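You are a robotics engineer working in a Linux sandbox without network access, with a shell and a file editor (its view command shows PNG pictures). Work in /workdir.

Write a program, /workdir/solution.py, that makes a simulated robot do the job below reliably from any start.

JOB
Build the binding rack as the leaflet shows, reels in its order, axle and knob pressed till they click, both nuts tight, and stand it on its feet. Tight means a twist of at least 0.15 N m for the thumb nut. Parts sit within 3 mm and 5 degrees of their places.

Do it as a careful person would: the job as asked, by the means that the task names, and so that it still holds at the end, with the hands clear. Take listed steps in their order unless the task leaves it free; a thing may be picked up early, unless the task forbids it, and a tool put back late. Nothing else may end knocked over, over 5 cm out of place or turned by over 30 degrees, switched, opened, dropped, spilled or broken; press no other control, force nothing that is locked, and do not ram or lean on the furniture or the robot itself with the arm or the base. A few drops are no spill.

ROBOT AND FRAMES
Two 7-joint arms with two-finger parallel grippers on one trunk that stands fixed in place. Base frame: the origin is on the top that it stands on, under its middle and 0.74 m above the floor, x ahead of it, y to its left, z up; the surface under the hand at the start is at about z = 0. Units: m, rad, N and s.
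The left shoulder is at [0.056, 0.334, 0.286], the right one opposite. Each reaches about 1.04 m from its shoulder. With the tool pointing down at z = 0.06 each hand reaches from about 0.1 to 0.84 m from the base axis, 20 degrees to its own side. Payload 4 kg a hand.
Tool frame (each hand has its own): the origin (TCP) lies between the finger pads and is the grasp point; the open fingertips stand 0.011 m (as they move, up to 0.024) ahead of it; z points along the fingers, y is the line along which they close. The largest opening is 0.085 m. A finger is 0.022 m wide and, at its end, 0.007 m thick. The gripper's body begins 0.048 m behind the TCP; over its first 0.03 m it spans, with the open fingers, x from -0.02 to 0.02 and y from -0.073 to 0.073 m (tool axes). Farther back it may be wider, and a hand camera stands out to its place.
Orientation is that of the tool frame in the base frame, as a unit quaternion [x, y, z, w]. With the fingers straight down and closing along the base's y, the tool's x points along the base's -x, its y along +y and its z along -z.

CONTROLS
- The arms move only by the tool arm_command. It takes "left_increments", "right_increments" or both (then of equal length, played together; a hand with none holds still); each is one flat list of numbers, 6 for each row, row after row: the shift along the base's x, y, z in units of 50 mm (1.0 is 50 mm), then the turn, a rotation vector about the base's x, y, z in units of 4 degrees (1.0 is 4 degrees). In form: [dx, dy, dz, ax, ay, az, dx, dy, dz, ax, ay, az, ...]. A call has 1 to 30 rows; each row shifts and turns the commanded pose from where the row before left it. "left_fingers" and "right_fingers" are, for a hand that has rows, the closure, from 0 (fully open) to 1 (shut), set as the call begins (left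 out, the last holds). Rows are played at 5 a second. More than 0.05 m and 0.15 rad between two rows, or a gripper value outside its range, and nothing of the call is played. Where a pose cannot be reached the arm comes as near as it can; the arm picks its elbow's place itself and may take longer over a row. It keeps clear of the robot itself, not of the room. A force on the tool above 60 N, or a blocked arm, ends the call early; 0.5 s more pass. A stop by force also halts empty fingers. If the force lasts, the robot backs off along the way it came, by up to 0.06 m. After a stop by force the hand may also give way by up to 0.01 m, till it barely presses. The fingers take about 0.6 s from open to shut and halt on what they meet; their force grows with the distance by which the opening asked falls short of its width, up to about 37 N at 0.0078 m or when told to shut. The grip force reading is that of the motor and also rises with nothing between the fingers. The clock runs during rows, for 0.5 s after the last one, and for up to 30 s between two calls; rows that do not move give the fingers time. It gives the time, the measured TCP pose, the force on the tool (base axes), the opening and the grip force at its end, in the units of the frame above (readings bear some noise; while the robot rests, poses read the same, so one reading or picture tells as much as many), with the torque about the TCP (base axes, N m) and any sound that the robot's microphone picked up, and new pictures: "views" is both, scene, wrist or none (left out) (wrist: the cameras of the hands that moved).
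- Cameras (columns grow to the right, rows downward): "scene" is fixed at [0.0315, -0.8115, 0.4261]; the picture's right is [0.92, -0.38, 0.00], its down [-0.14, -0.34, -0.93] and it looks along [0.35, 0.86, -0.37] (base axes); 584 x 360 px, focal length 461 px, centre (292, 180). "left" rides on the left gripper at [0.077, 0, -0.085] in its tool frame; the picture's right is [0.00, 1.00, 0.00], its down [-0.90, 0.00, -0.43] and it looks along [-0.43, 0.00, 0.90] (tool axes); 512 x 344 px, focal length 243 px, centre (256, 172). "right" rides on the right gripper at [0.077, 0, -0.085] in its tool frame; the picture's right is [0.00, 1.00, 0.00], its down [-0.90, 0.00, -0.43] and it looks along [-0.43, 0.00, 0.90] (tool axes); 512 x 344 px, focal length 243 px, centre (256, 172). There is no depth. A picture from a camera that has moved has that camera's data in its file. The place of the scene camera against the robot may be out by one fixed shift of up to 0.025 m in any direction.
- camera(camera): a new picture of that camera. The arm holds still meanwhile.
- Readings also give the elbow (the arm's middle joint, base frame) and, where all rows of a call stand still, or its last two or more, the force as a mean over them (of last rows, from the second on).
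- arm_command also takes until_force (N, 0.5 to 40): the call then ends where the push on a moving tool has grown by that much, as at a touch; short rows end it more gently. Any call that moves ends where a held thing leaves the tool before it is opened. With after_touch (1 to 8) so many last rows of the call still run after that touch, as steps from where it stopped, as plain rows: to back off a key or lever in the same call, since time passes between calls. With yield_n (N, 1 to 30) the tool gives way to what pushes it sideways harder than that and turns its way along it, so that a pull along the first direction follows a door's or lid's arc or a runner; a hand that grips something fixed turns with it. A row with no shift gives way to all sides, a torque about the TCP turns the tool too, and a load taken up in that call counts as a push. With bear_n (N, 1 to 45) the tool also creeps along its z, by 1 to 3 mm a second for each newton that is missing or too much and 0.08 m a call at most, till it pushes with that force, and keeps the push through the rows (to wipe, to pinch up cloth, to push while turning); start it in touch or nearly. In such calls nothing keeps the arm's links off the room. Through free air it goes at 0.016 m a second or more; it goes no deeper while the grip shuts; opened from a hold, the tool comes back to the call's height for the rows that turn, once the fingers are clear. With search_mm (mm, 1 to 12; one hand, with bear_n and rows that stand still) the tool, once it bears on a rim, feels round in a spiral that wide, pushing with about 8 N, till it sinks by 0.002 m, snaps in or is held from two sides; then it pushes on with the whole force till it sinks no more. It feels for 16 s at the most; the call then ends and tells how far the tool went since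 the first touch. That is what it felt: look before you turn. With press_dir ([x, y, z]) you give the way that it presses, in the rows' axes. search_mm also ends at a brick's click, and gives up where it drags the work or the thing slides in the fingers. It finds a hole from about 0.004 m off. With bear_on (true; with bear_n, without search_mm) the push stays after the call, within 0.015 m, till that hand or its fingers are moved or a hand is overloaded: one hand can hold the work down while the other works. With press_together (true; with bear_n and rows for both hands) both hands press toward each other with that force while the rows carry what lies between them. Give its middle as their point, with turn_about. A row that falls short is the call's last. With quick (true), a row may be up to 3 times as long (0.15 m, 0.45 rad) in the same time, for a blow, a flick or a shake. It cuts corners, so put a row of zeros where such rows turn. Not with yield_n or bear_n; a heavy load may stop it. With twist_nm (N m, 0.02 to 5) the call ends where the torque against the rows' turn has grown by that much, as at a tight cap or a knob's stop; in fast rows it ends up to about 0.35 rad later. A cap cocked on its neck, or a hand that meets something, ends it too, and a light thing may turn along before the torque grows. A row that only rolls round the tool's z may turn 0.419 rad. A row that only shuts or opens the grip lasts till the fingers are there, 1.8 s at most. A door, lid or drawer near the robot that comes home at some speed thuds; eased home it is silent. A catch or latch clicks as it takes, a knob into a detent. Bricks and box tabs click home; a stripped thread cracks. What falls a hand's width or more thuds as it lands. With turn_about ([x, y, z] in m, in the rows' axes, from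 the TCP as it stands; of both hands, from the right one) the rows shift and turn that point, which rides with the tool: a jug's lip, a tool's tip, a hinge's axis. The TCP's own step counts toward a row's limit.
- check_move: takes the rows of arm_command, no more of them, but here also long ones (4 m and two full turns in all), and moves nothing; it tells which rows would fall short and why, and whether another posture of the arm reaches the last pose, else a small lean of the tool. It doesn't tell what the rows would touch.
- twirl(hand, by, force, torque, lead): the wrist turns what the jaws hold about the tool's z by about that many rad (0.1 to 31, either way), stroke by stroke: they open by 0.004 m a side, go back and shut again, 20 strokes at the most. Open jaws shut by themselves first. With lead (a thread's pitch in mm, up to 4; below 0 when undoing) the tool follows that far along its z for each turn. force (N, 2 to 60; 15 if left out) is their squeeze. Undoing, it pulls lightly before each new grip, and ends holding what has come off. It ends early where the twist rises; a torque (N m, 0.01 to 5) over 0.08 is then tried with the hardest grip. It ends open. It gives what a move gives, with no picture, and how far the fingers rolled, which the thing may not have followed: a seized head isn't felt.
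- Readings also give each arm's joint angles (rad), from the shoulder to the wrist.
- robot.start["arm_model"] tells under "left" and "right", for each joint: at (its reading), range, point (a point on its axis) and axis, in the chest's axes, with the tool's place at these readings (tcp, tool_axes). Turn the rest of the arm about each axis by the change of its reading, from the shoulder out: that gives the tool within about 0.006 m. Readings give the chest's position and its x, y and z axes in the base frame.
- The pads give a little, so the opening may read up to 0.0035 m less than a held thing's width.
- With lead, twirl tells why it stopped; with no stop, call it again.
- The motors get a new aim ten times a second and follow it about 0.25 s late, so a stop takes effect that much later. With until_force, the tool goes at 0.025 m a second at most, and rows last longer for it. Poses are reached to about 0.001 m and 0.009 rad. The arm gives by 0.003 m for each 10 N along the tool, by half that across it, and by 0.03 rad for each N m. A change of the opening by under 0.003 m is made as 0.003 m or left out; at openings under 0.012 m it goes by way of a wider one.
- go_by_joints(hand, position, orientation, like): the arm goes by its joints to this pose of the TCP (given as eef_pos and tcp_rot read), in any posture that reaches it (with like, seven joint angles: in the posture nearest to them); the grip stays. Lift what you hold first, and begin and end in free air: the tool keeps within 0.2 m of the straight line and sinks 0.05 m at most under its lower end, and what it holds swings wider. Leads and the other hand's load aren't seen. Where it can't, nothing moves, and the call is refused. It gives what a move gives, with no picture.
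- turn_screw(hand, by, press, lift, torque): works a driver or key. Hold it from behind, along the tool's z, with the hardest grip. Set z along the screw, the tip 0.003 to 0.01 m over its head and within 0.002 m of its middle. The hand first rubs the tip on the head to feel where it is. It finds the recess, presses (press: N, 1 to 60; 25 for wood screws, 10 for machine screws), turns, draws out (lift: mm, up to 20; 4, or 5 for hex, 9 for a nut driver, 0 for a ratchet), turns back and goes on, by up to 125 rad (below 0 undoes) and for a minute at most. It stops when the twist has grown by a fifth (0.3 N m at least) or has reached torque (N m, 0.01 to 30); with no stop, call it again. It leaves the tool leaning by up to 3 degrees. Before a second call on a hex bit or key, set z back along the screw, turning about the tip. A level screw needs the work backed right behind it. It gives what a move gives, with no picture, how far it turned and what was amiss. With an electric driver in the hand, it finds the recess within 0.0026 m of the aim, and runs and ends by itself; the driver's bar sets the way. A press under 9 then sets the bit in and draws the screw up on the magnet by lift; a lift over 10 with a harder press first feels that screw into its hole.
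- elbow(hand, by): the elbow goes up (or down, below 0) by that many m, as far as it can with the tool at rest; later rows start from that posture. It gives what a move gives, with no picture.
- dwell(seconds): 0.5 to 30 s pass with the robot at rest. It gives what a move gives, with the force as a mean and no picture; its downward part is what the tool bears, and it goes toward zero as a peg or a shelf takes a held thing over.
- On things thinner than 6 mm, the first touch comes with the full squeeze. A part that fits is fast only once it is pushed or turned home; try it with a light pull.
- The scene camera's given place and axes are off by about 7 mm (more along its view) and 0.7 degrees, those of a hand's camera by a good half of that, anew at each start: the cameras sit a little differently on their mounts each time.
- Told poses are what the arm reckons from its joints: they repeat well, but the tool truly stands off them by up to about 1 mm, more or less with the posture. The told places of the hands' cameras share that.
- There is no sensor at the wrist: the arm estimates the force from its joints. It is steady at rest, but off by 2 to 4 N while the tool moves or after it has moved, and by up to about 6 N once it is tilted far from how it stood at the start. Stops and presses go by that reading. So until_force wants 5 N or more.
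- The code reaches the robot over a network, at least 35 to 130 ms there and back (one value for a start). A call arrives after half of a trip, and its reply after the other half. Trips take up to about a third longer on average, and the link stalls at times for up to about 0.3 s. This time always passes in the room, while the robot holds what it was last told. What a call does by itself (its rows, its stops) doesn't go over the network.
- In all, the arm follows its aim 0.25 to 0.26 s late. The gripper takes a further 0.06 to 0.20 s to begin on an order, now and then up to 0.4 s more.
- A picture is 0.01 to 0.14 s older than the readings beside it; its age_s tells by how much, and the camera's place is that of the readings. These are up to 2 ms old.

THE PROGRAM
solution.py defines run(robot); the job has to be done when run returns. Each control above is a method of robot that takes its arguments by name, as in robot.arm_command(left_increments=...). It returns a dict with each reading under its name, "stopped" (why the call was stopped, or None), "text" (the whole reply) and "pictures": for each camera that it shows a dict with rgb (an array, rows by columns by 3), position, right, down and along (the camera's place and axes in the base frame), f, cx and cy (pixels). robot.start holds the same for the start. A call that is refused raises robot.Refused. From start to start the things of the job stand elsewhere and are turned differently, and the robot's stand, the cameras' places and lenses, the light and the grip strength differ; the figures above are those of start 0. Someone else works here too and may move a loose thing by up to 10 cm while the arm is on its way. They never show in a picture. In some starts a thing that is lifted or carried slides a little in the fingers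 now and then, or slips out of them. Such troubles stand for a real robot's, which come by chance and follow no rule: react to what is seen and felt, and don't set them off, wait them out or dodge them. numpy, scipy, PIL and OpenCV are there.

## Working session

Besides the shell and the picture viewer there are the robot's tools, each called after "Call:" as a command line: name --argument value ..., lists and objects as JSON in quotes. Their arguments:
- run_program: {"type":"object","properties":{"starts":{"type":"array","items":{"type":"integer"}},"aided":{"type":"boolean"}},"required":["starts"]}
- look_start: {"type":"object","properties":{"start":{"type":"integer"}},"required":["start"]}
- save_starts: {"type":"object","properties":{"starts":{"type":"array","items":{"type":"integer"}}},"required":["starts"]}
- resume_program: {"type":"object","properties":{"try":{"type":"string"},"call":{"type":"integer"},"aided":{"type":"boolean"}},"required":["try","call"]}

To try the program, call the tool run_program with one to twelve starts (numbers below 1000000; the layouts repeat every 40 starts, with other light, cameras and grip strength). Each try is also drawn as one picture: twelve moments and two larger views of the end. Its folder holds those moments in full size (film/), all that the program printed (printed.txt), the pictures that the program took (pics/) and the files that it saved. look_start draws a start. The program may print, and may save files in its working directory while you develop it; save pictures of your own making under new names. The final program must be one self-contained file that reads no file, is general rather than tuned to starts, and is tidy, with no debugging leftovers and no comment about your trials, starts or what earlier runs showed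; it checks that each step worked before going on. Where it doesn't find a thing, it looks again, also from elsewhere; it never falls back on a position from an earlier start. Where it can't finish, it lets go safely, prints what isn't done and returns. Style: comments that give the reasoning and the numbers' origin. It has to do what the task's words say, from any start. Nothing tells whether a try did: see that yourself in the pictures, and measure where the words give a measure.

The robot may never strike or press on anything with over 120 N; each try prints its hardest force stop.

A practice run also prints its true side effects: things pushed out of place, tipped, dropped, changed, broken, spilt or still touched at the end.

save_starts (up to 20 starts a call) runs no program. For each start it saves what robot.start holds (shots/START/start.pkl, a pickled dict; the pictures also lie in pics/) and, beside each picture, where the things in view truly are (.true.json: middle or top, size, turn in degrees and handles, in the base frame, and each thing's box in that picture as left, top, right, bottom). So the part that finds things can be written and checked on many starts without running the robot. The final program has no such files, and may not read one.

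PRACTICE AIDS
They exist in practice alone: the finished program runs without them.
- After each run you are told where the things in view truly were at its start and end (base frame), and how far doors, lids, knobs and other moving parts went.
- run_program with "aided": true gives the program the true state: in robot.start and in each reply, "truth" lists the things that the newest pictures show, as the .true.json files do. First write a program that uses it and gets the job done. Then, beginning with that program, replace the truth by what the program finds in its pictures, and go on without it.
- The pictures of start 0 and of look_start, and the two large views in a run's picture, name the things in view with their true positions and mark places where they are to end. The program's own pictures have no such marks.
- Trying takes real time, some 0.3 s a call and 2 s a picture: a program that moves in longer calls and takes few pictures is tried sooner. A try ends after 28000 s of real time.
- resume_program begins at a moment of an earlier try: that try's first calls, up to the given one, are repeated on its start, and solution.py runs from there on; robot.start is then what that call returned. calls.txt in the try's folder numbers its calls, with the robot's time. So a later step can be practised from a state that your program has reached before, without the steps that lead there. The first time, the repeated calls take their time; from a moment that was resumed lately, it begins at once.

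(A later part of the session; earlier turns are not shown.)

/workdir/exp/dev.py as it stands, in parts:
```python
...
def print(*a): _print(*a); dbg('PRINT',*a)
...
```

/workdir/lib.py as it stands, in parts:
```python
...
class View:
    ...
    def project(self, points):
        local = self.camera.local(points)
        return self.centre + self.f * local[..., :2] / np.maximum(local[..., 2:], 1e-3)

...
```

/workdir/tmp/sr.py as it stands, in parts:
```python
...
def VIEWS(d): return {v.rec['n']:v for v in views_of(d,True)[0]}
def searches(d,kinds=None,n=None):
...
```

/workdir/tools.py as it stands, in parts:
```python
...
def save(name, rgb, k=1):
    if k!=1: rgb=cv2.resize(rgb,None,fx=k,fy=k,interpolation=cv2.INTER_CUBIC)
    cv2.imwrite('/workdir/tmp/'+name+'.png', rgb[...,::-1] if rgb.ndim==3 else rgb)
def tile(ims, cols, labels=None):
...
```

View /workdir/tmp/a.png

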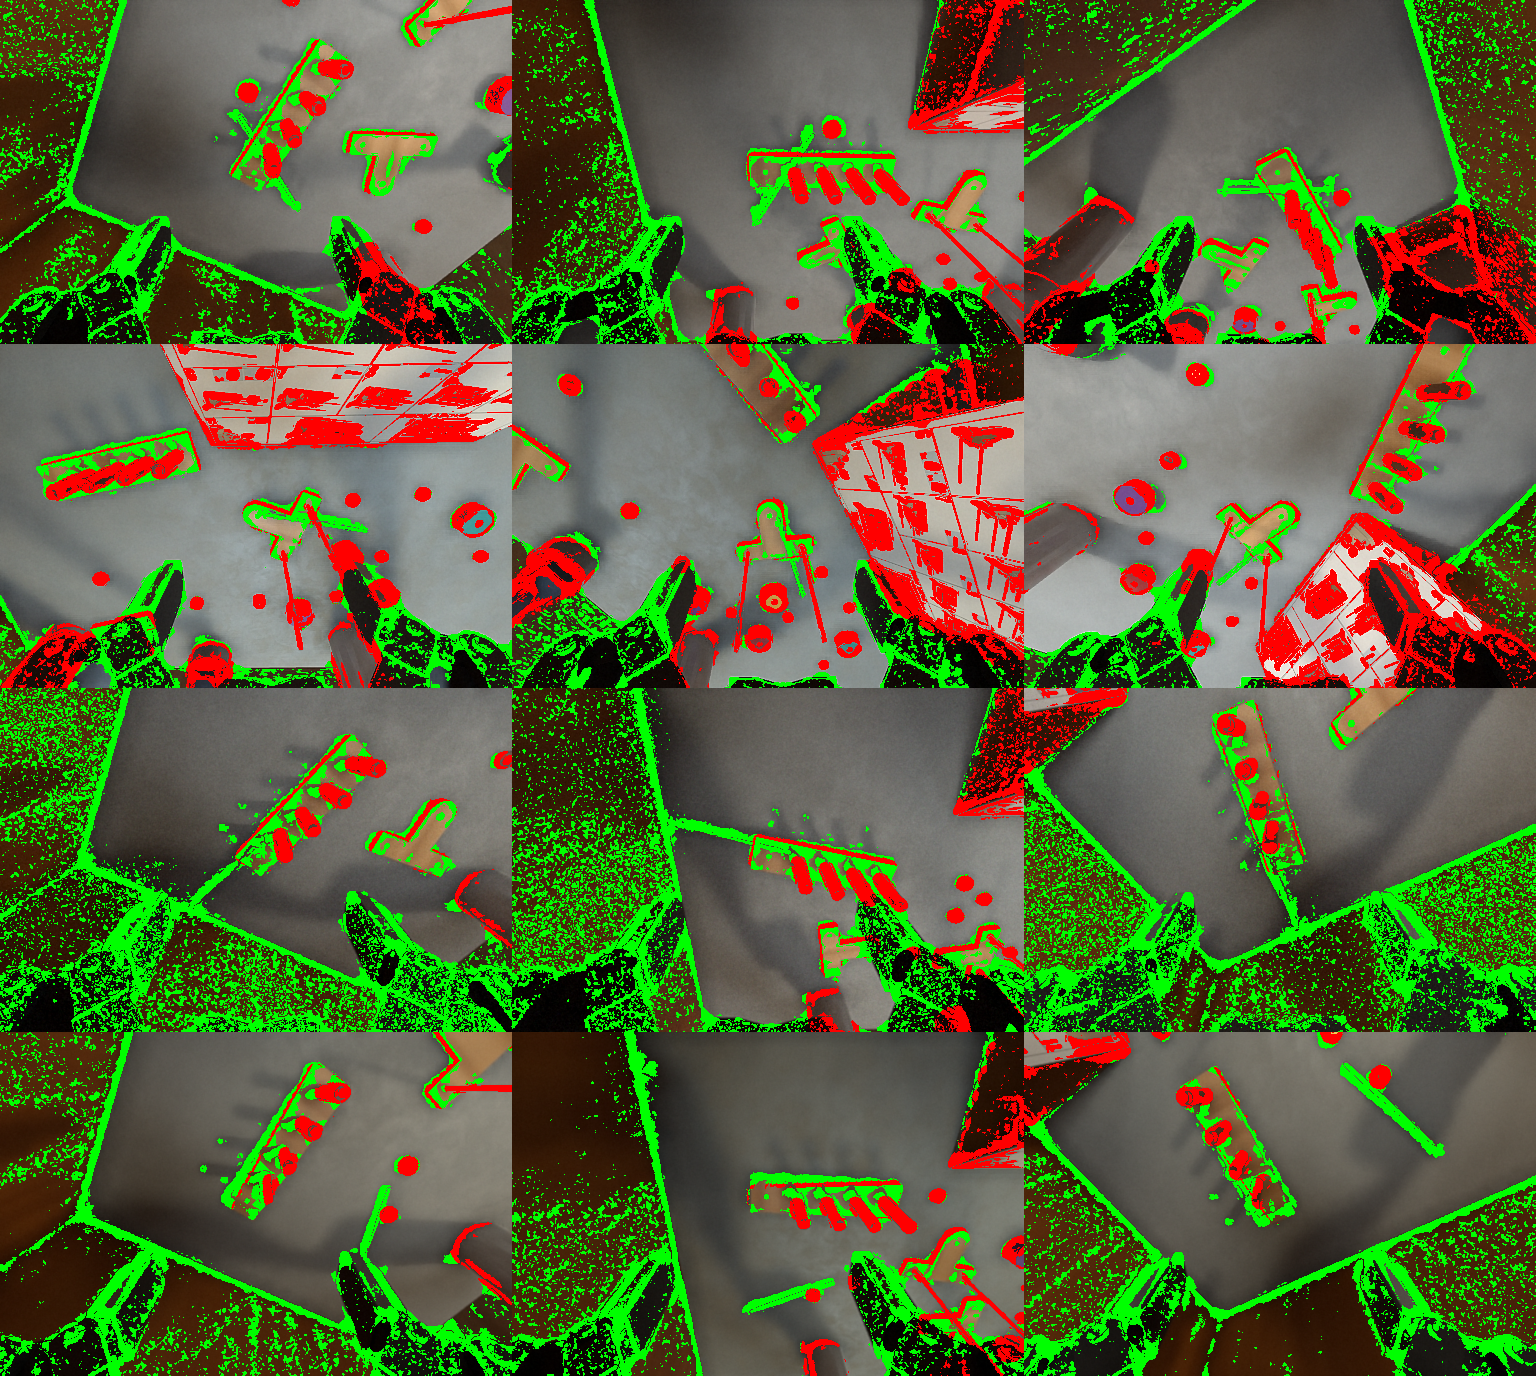

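```bash
cd /workdir && grep -v "OFF" runs/029_start21/dev.txt | sed -n '/#### drop/,$p' | cut -c1-210 | head -120
```

```text
#### drop axle over j [0.4524 0.3966 0.2367]
  41 t100 r99 arm_c l 4 {'left_fingers': 0.79} [0.4604 0.3982 0.2967] F [-1.6 -0.1  0.7] w 0.0176  
  42 t101 r99 arm_c l 1 {'left_fingers': 1.0} [0.4604 0.3982 0.2967] F [-1.5 -0.1  0.7] w 0.0  
PRINT Mishap: the axle slipped out of the left hand
== find axle [0.4602 0.3982 0.1294] 0
  43 t103 r100 arm_c l 1 {'left_fingers': 0.0} [0.4604 0.3982 0.2966] F [-1.5 -0.1  0.7] w 0.0851  
  44 t104 r101 go_by l   [0.5122 0.3073 0.314 ] F [ 1.4  0.8 -0.5] w 0.0851 dq 0.01 
  47 t109 r104 go_by l   [0.5642 0.3979 0.314 ] F [-1.2 -0.5 -0.3] w 0.0851 dq 0.01 
  50 t113 r106 go_by l   [0.5125 0.4885 0.3138] F [ 1.  -1.3  0.5] w 0.0851 dq 0.01 
    sightings v46 3 size 0.34 0.71 [0.47  0.493 0.007] t90 cpu 2
  53 t118 r112 go_by l   [0.5222 0.5834 0.3013] F [ 1.8 -2.2  0.1] w 0.0851 dq 0.02 
  56 t123 r115 go_by l   [0.5743 0.4925 0.3015] F [-0.9  0.3 -0.5] w 0.0851 dq 0.00 
  59 t128 r118 go_by l   [0.5221 0.4027 0.3013] F [1.1 0.  0.2] w 0.0851 dq 0.02 
    sightings v55 3 size 0.34 0.82 [0.47  0.493 0.007] t90 | 0.67 [0.469 0.508 0.01 ] t90 A | 0.52 [0.469 0.441 0.007] t90 cpu 2
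    find -> [0.4703 0.493  0.007 ] tilt 90  None est-true [-1.7 -1.   0. ] tilt 91 cpu 4
## ckpt 61 step 0
== make_room ['axle', 'frame']
== rescue axle [0.4703 0.493  0.007 ] 0
  62 t135 r127 arm_c l 1 {'left_fingers': 0.79} [0.5223 0.4029 0.3011] F [1.2 0.2 0.5] w 0.0184  
  63 t138 r129 go_by l   [0.4579 0.5775 0.1586] F [ 1.7 -0.7  0.4] w 0.0184 dq 0.04 
== take axle [0.4858 0.3876 0.007 ] left lean 0 side -82 cost 0.49
    measure v65 axle True 49/0.69 47/0.40 47/0.49 moved [-2.2 -1.9  0. ] turn [0.  0.  0.3] est-true [-3.9 -2.9  0. ] tilt 91
  66 t141 r131 arm_c l 7  [0.4557 0.575  0.0739] F [0.1 0.1 0.3] w 0.0184  
    measure v68 axle True 44/0.57 46/0.61 44/0.45 moved [0.  0.6 0. ] turn [ 0.   0.  -0.1] est-true [-3.8 -2.3  0. ] tilt 91
  69 t144 r133 arm_c l 4  [0.4544 0.5757 0.0398] F [ 0.5  0.3 -0.9] w 0.0184  
  70 t145 r134 arm_c l 5 {'until_force': 10.0} [0.4562 0.5765 0.0294] F [-1.3  0.2  0.4] w 0.0184  
  71 t147 r134 arm_c l 3  [0.4553 0.5764 0.0282] F [ 0.3  0.3 -0.8] w 0.0184  
  73 t148 r136 arm_c l 1 {'left_fingers': 1.0} [0.4551 0.5755 0.0284] F [ 1.2 -0.3 -0.5] w 0.0095  
  74 t150 r138 arm_c l 6  [0.4554 0.5758 0.0743] F [-0.1 -1.  -2.3] w 0.0095  
  75 t152 r140 arm_c l 7  [0.4576 0.5779 0.1588] F [-0.7 -0.2 -1.5] w 0.0095  
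== put_down left axle
  76 t158 r155 go_by l   [0.4814 0.5122 0.1855] F [ 0.8 -1.9  1.1] w 0.0 dq 0.99 ['heard: thud', 'stopped (left hand): the held thing left the tool; the commanded pose is now the measured one']
PRINT Mishap: the axle slipped out of the left hand
== find axle [0.5328 0.3282 0.1617] 0
  77 t162 r158 arm_c l 15  [0.4795 0.515  0.2903] F [-0.6 -0.2  0. ] w 0.0  
  78 t164 r158 arm_c l 1 {'left_fingers': 0.0} [0.4796 0.5152 0.2898] F [ 0.  -0.6 -0.2] w 0.0851  
  79 t166 r160 go_by l   [0.5045 0.327  0.3148] F [ 0.1  0.1 -0.6] w 0.0851 dq 0.02 
  82 t170 r162 go_by l   [0.5944 0.3791 0.3135] F [-0.4 -0.1 -0.7] w 0.0851 dq 0.02 
  85 t174 r165 go_by l   [0.5945 0.483  0.3138] F [ 1.8 -1.5  0.2] w 0.0851 dq 0.02 
    sightings v81 3 size 0.34 0.78 [0.504 0.424 0.007] t90 | 0.60 [0.474 0.371 0.014] t89 A | 0.55 [0.47  0.421 0.015] t91 A | 0.53 [0.406 0.423 0.007] t90 cpu 3
  88 t179 r173 go_by l   [0.5944 0.4761 0.3009] F [0.1 0.  0.4] w 0.0851 dq 0.02 
  91 t183 r176 go_by l   [0.5942 0.3716 0.3013] F [-0.6  0.8  0. ] w 0.0851 dq 0.01 
  94 t188 r179 go_by l   [0.505  0.3201 0.3011] F [ 0.1 -0.2  0. ] w 0.0851 dq 0.01 
    sightings v90 3 size 0.34 0.78 [0.504 0.424 0.007] t90 | 0.64 [0.475 0.37  0.015] t90 A | 0.56 [0.472 0.41  0.016] t91 A | 0.47 [0.644 0.27  0.007] t90 cpu 3
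    find -> [0.5043 0.424  0.007 ] tilt 90  None est-true [-1.7 -1.   0. ] tilt 91 cpu 6
## ckpt 96 step 0
== make_room ['axle', 'frame']
== rescue axle [0.5043 0.424  0.007 ] 1
  97 t196 r197 arm_c l 1 {'left_fingers': 0.79} [0.504  0.3202 0.3012] F [ 0.4  0.1 -0.2] w 0.018  
  98 t198 r198 go_by l   [0.5284 0.3419 0.159 ] F [ 0.3 -0.7  1.3] w 0.018 dq 0.01 
== take axle [0.5343 0.3218 0.007 ] left lean 0 side -74 cost 1.52
    measure v100 axle True 100/0.62 100/0.47 100/0.47 moved [-0.  -0.2 -0. ] turn [ 0.   0.  -0.1] est-true [-1.7 -1.2  0. ] tilt 91
  101 t201 r201 arm_c l 7  [0.528  0.3421 0.0728] F [-0.2 -0.4  1.2] w 0.0176  
    measure v103 axle True 66/0.50 64/0.70 64/0.72 moved [1.9 3.2 0. ] turn [-0.  -0.   0.5] est-true [0.2 2.  0. ] tilt 91
  104 t204 r203 arm_c l 4  [0.5309 0.3454 0.0406] F [-0.3 -1.3  1.2] w 0.0176  
  105 t205 r204 arm_c l 5 {'until_force': 10.0} [0.5302 0.3455 0.0288] F [ 0.  -0.1  1. ] w 0.018  
  106 t207 r205 arm_c l 3  [0.5306 0.3455 0.0293] F [-1.  -0.5  0.5] w 0.018  
  108 t208 r206 arm_c l 2  [0.5306 0.3455 0.0283] F [ 0.9 -0.4  1.7] w 0.0176  
  110 t211 r208 arm_c l 1 {'left_fingers': 1.0} [0.5308 0.3456 0.0286] F [-0.2 -0.2 -0.3] w 0.0173  
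PRINT Mishap: the fingers did not close on the axle
  111 t212 r210 arm_c l 6  [0.5303 0.3457 0.0737] F [ 0.3 -0.4 -2.5] w 0.0173  
  112 t214 r211 arm_c l 7  [0.5287 0.3423 0.1592] F [-0.1 -0.2 -1.8] w 0.0173  
== find axle [0.5369 0.325  0.007 ] 0
  113 t218 r215 arm_c l 15  [0.528  0.3416 0.2894] F [ 0.1 -0.7 -2.4] w 0.0173  
  114 t220 r216 arm_c l 1 {'left_fingers': 0.0} [0.5283 0.342  0.289 ] F [ 0.2 -0.1 -1.2] w 0.0851  ['heard: thud']
  115 t221 r217 go_by l   [0.5061 0.3229 0.3139] F [ 0.  -1.1 -0.2] w 0.0851 dq 0.01 
  118 t226 r220 go_by l   [0.5963 0.3747 0.3135] F [ 0.  -0.7  0.7] w 0.0851 dq 0.00 
  121 t230 r223 go_by l   [0.5963 0.4792 0.314 ] F [-0.4 -1.1  0.6] w 0.0851 dq 0.02 
    sightings v117 3 size 0.34 0.77 [0.505 0.409 0.007] t90 | 0.65 [0.537 0.333 0.007] t90 | 0.64 [0.406 0.43  0.007] t90 cpu 2
  124 t234 r228 go_by l   [0.5954 0.4606 0.3016] F [-0.2  0.4  0.9] w 0.0851 dq 0.01 
  127 t239 r231 go_by l   [0.5949 0.3568 0.3014] F [0.8 0.4 0. ] w 0.0851 dq 0.02 
  130 t243 r234 go_by l   [0.5052 0.305  0.3009] F [ 0.8  0.8 -1.1] w 0.0851 dq 0.02 
    sightings v126 3 size 0.34 0.76 [0.505 0.408 0.007] t90 | 0.66 [0.407 0.426 0.007] t90 | 0.64 [0.475 0.369 0.015] t90 A | 0.58 [0.472 0.408 0.016] t92 A cpu 3
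    find -> [0.505  0.4083 0.007 ] tilt 90  None est-true [-2.  -1.7  0. ] tilt 91 cpu 5
## ckpt 132 step 0
== make_room ['axle', 'frame']
== rescue axle [0.505  0.4083 0.007 ] 2
  133 t251 r253 arm_c l 1 {'left_fingers': 0.79} [0.5054 0.3048 0.301 ] F [ 0.7  0.9 -1.1] w 0.018  
  134 t253 r254 go_by l   [0.5298 0.3269 0.1583] F [ 0.  -0.1 -0.1] w 0.018 dq 0.02 
== take axle [0.536  0.3064 0.007 ] left lean 0 side -73 cost 1.35
    measure v136 axle True 100/0.67 98/0.59 99/0.64 moved [ 0.  -1.2 -0. ] turn [-0.  -0.   0.1] est-true [-2.  -2.9  0. ] tilt 91
  137 t256 r256 arm_c l 7  [0.5297 0.3261 0.0739] F [ 1.  -0.8  0.7] w 0.018  
    measure v139 axle True 66/0.52 66/0.41 64/0.61 moved [ 1.5  5.3 -0. ] turn [-0.  -0.   0.4] est-true [-0.5  2.4  0. ] tilt 91
  140 t259 r257 arm_c l 4  [0.5316 0.3311 0.0402] F [ 0.1 -0.9  1.2] w 0.018  
  141 t261 r259 arm_c l 5 {'until_force': 10.0} [0.5322 0.3312 0.0289] F [0.4 0.  1.4] w 0.018  
  142 t262 r259 arm_c l 3  [0.5325 0.3315 0.0287] F [ 0.7 -0.4  0.9] w 0.018  
  144 t264 r261 arm_c l 1 {'left_fingers': 1.0} [0.5324 0.3315 0.0287] F [ 0.6 -0.4  1.3] w 0.0173  
PRINT Mishap: the fingers did not close on the axle
  145 t266 r262 arm_c l 6  [0.5328 0.3311 0.0742] F [ 0.5 -0.6 -1.8] w 0.0173  
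  146 t268 r264 arm_c l 7  [0.5288 0.3265 0.1588] F [-0.5  0.3 -0.2] w 0.0173  
== find axle [0.5384 0.3108 0.007 ] 0
  147 t271 r267 arm_c l 15  [0.5291 0.3269 0.2895] F [-0.3 -0.4 -1. ] w 0.0173  
  148 t273 r269 arm_c l 1 {'left_fingers': 0.0} [0.5296 0.3267 0.2888] F [ 0.   0.  -0.7] w 0.0851  ['heard: thud']
  149 t274 r269 go_by l   [0.5584 0.3221 0.3139] F [-0.9  0.  -0.2] w 0.0851 dq 0.01 
  152 t279 r272 go_by l   [0.6107 0.4125 0.3133] F [-0.4 -0.9  0. ] w 0.0851 dq 0.02 
  155 t283 r275 go_by l   [0.5584 0.5026 0.3138] F [ 0.7 -0.8  1.7] w 0.0851 dq 0.02 
    sightings v151 3 size 0.34 0.80 [0.506 0.391 0.007] t90 | 0.70 [0.472 0.39  0.014] t91 A cpu 2
  158 t287 r284 go_by l   [0.5579 0.4809 0.301 ] F [-0.7 -0.9  0. ] w 0.0851 dq 0.02 
  161 t292 r286 go_by l   [0.6108 0.3907 0.3012] F [-0.8  0.4  1.2] w 0.0851 dq 0.01 
  164 t296 r289 go_by l   [0.5581 0.3011 0.3009] F [0.6 1.  0.7] w 0.0851 dq 0.02 
    sightings v160 3 size 0.34 0.79 [0.506 0.391 0.007] t90 cpu 3
    find -> [0.5064 0.3913 0.007 ] tilt 90  None est-true [-1.6 -1.7  0. ] tilt 91 cpu 6
## ckpt 166 step 0
== make_room ['axle', 'frame']
== rescue axle [0.5064 0.3913 0.007 ] 3
  167 t304 r313 arm_c l 1 {'left_fingers': 0.79} [0.5582 0.3012 0.3009] F [0.8 1.  0.9] w 0.0184  
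  168 t307 r314 go_by l   [0.5315 0.3098 0.1581] F [0.1 0.2 0.9] w 0.0184 dq 0.03 
== take axle [0.538  0.2896 0.007 ] left lean 0 side -73 cost 1.33
    measure v170 axle True 100/0.65 99/0.53 99/0.52 moved [ 0.  -0.9 -0. ] turn [-0. -0. -0.] est-true [-1.6 -2.6  0. ] tilt 91
  171 t310 r316 arm_c l 7  [0.5318 0.3088 0.0739] F [0.1 0.  1.4] w 0.0184  
    measure v173 axle True 65/0.43 66/0.53 63/0.73 moved [1.1 4.8 0. ] turn [0.  0.  0.6] est-true [-0.5  2.2  0. ] tilt 91
  174 t312 r318 arm_c l 4  [0.5329 0.3152 0.0402] F [-0.6 -0.6  0.6] w 0.0184  
  175 t314 r319 arm_c l 5 {'until_force': 10.0} [0.5334 0.3135 0.0294] F [0.3 0.6 0.4] w 0.0184  
  176 t315 r319 arm_c l 3  [0.5336 0.3137 0.0283] F [-0.2 -0.2  0.6] w 0.0184  
  178 t317 r320 arm_c l 1 {'left_fingers': 1.0} [0.5336 0.3136 0.0283] F [-0.1 -0.2  0.6] w 0.0173  
PRINT Mishap: the fingers did not close on the axle
  179 t319 r322 arm_c l 6  [0.5338 0.3138 0.0745] F [ 0.4  0.  -2. ] w 0.0173  
  180 t321 r323 arm_c l 7  [0.5322 0.3099 0.1586] F [-0.6 -0.2 -1.9] w 0.0173  
== find axle [0.5401 0.2938 0.007 ] 0
  181 t324 r326 arm_c l 15  [0.5324 0.3099 0.2912] F [ 0.4  0.6 -1.1] w 0.0173  
```

```bash
cd /workdir && cat > tmp/w4.py <<'E'
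from sr import *
ims=[]
for s,n in ((21,55),(21,126),(17,100),(18,57)):
    S=next(searches('runs/029_start%d'%s,n=n)); print(S.true)
    for v in S.views:
        x,y=v.project(np.array(S.true['centre'])).astype(int); P=np.pad(v.rgb,((100,100),(100,100),(0,0)))
        ims.append(cv2.resize(P[y+20:y+180,x+10:x+190],None,fx=2.6,fy=2.6,interpolation=cv2.INTER_CUBIC))
save('a',tile(ims,3))
V=VIEWS('runs/029_start21'); save('b',tile([V[n].rgb for n in (65,68,100,103,136,139)],3))
E
./py tmp/w4.py
```

```text
{'name': 'reel axle', 'centre': [0.472, 0.494, 0.007], 'size': [0.018, 0.018, 0.213], 'yaw': 159.0, 'tilt': 91, 'foot_top_z': [-0.004, 0.019]}
{'name': 'reel axle', 'centre': [0.507, 0.41, 0.007], 'size': [0.018, 0.018, 0.213], 'yaw': -163.0, 'tilt': 91, 'foot_top_z': [-0.006, 0.021]}
{'name': 'reel axle', 'centre': [0.455, -0.079, 0.007], 'size': [0.018, 0.018, 0.213], 'yaw': 177.0, 'tilt': 91, 'foot_top_z': [-0.007, 0.022]}
{'name': 'reel axle', 'centre': [0.508, 0.538, 0.016], 'size': [0.018, 0.018, 0.213], 'yaw': 173.0, 'tilt': 96, 'foot_top_z': [-0.008, 0.04]}
```

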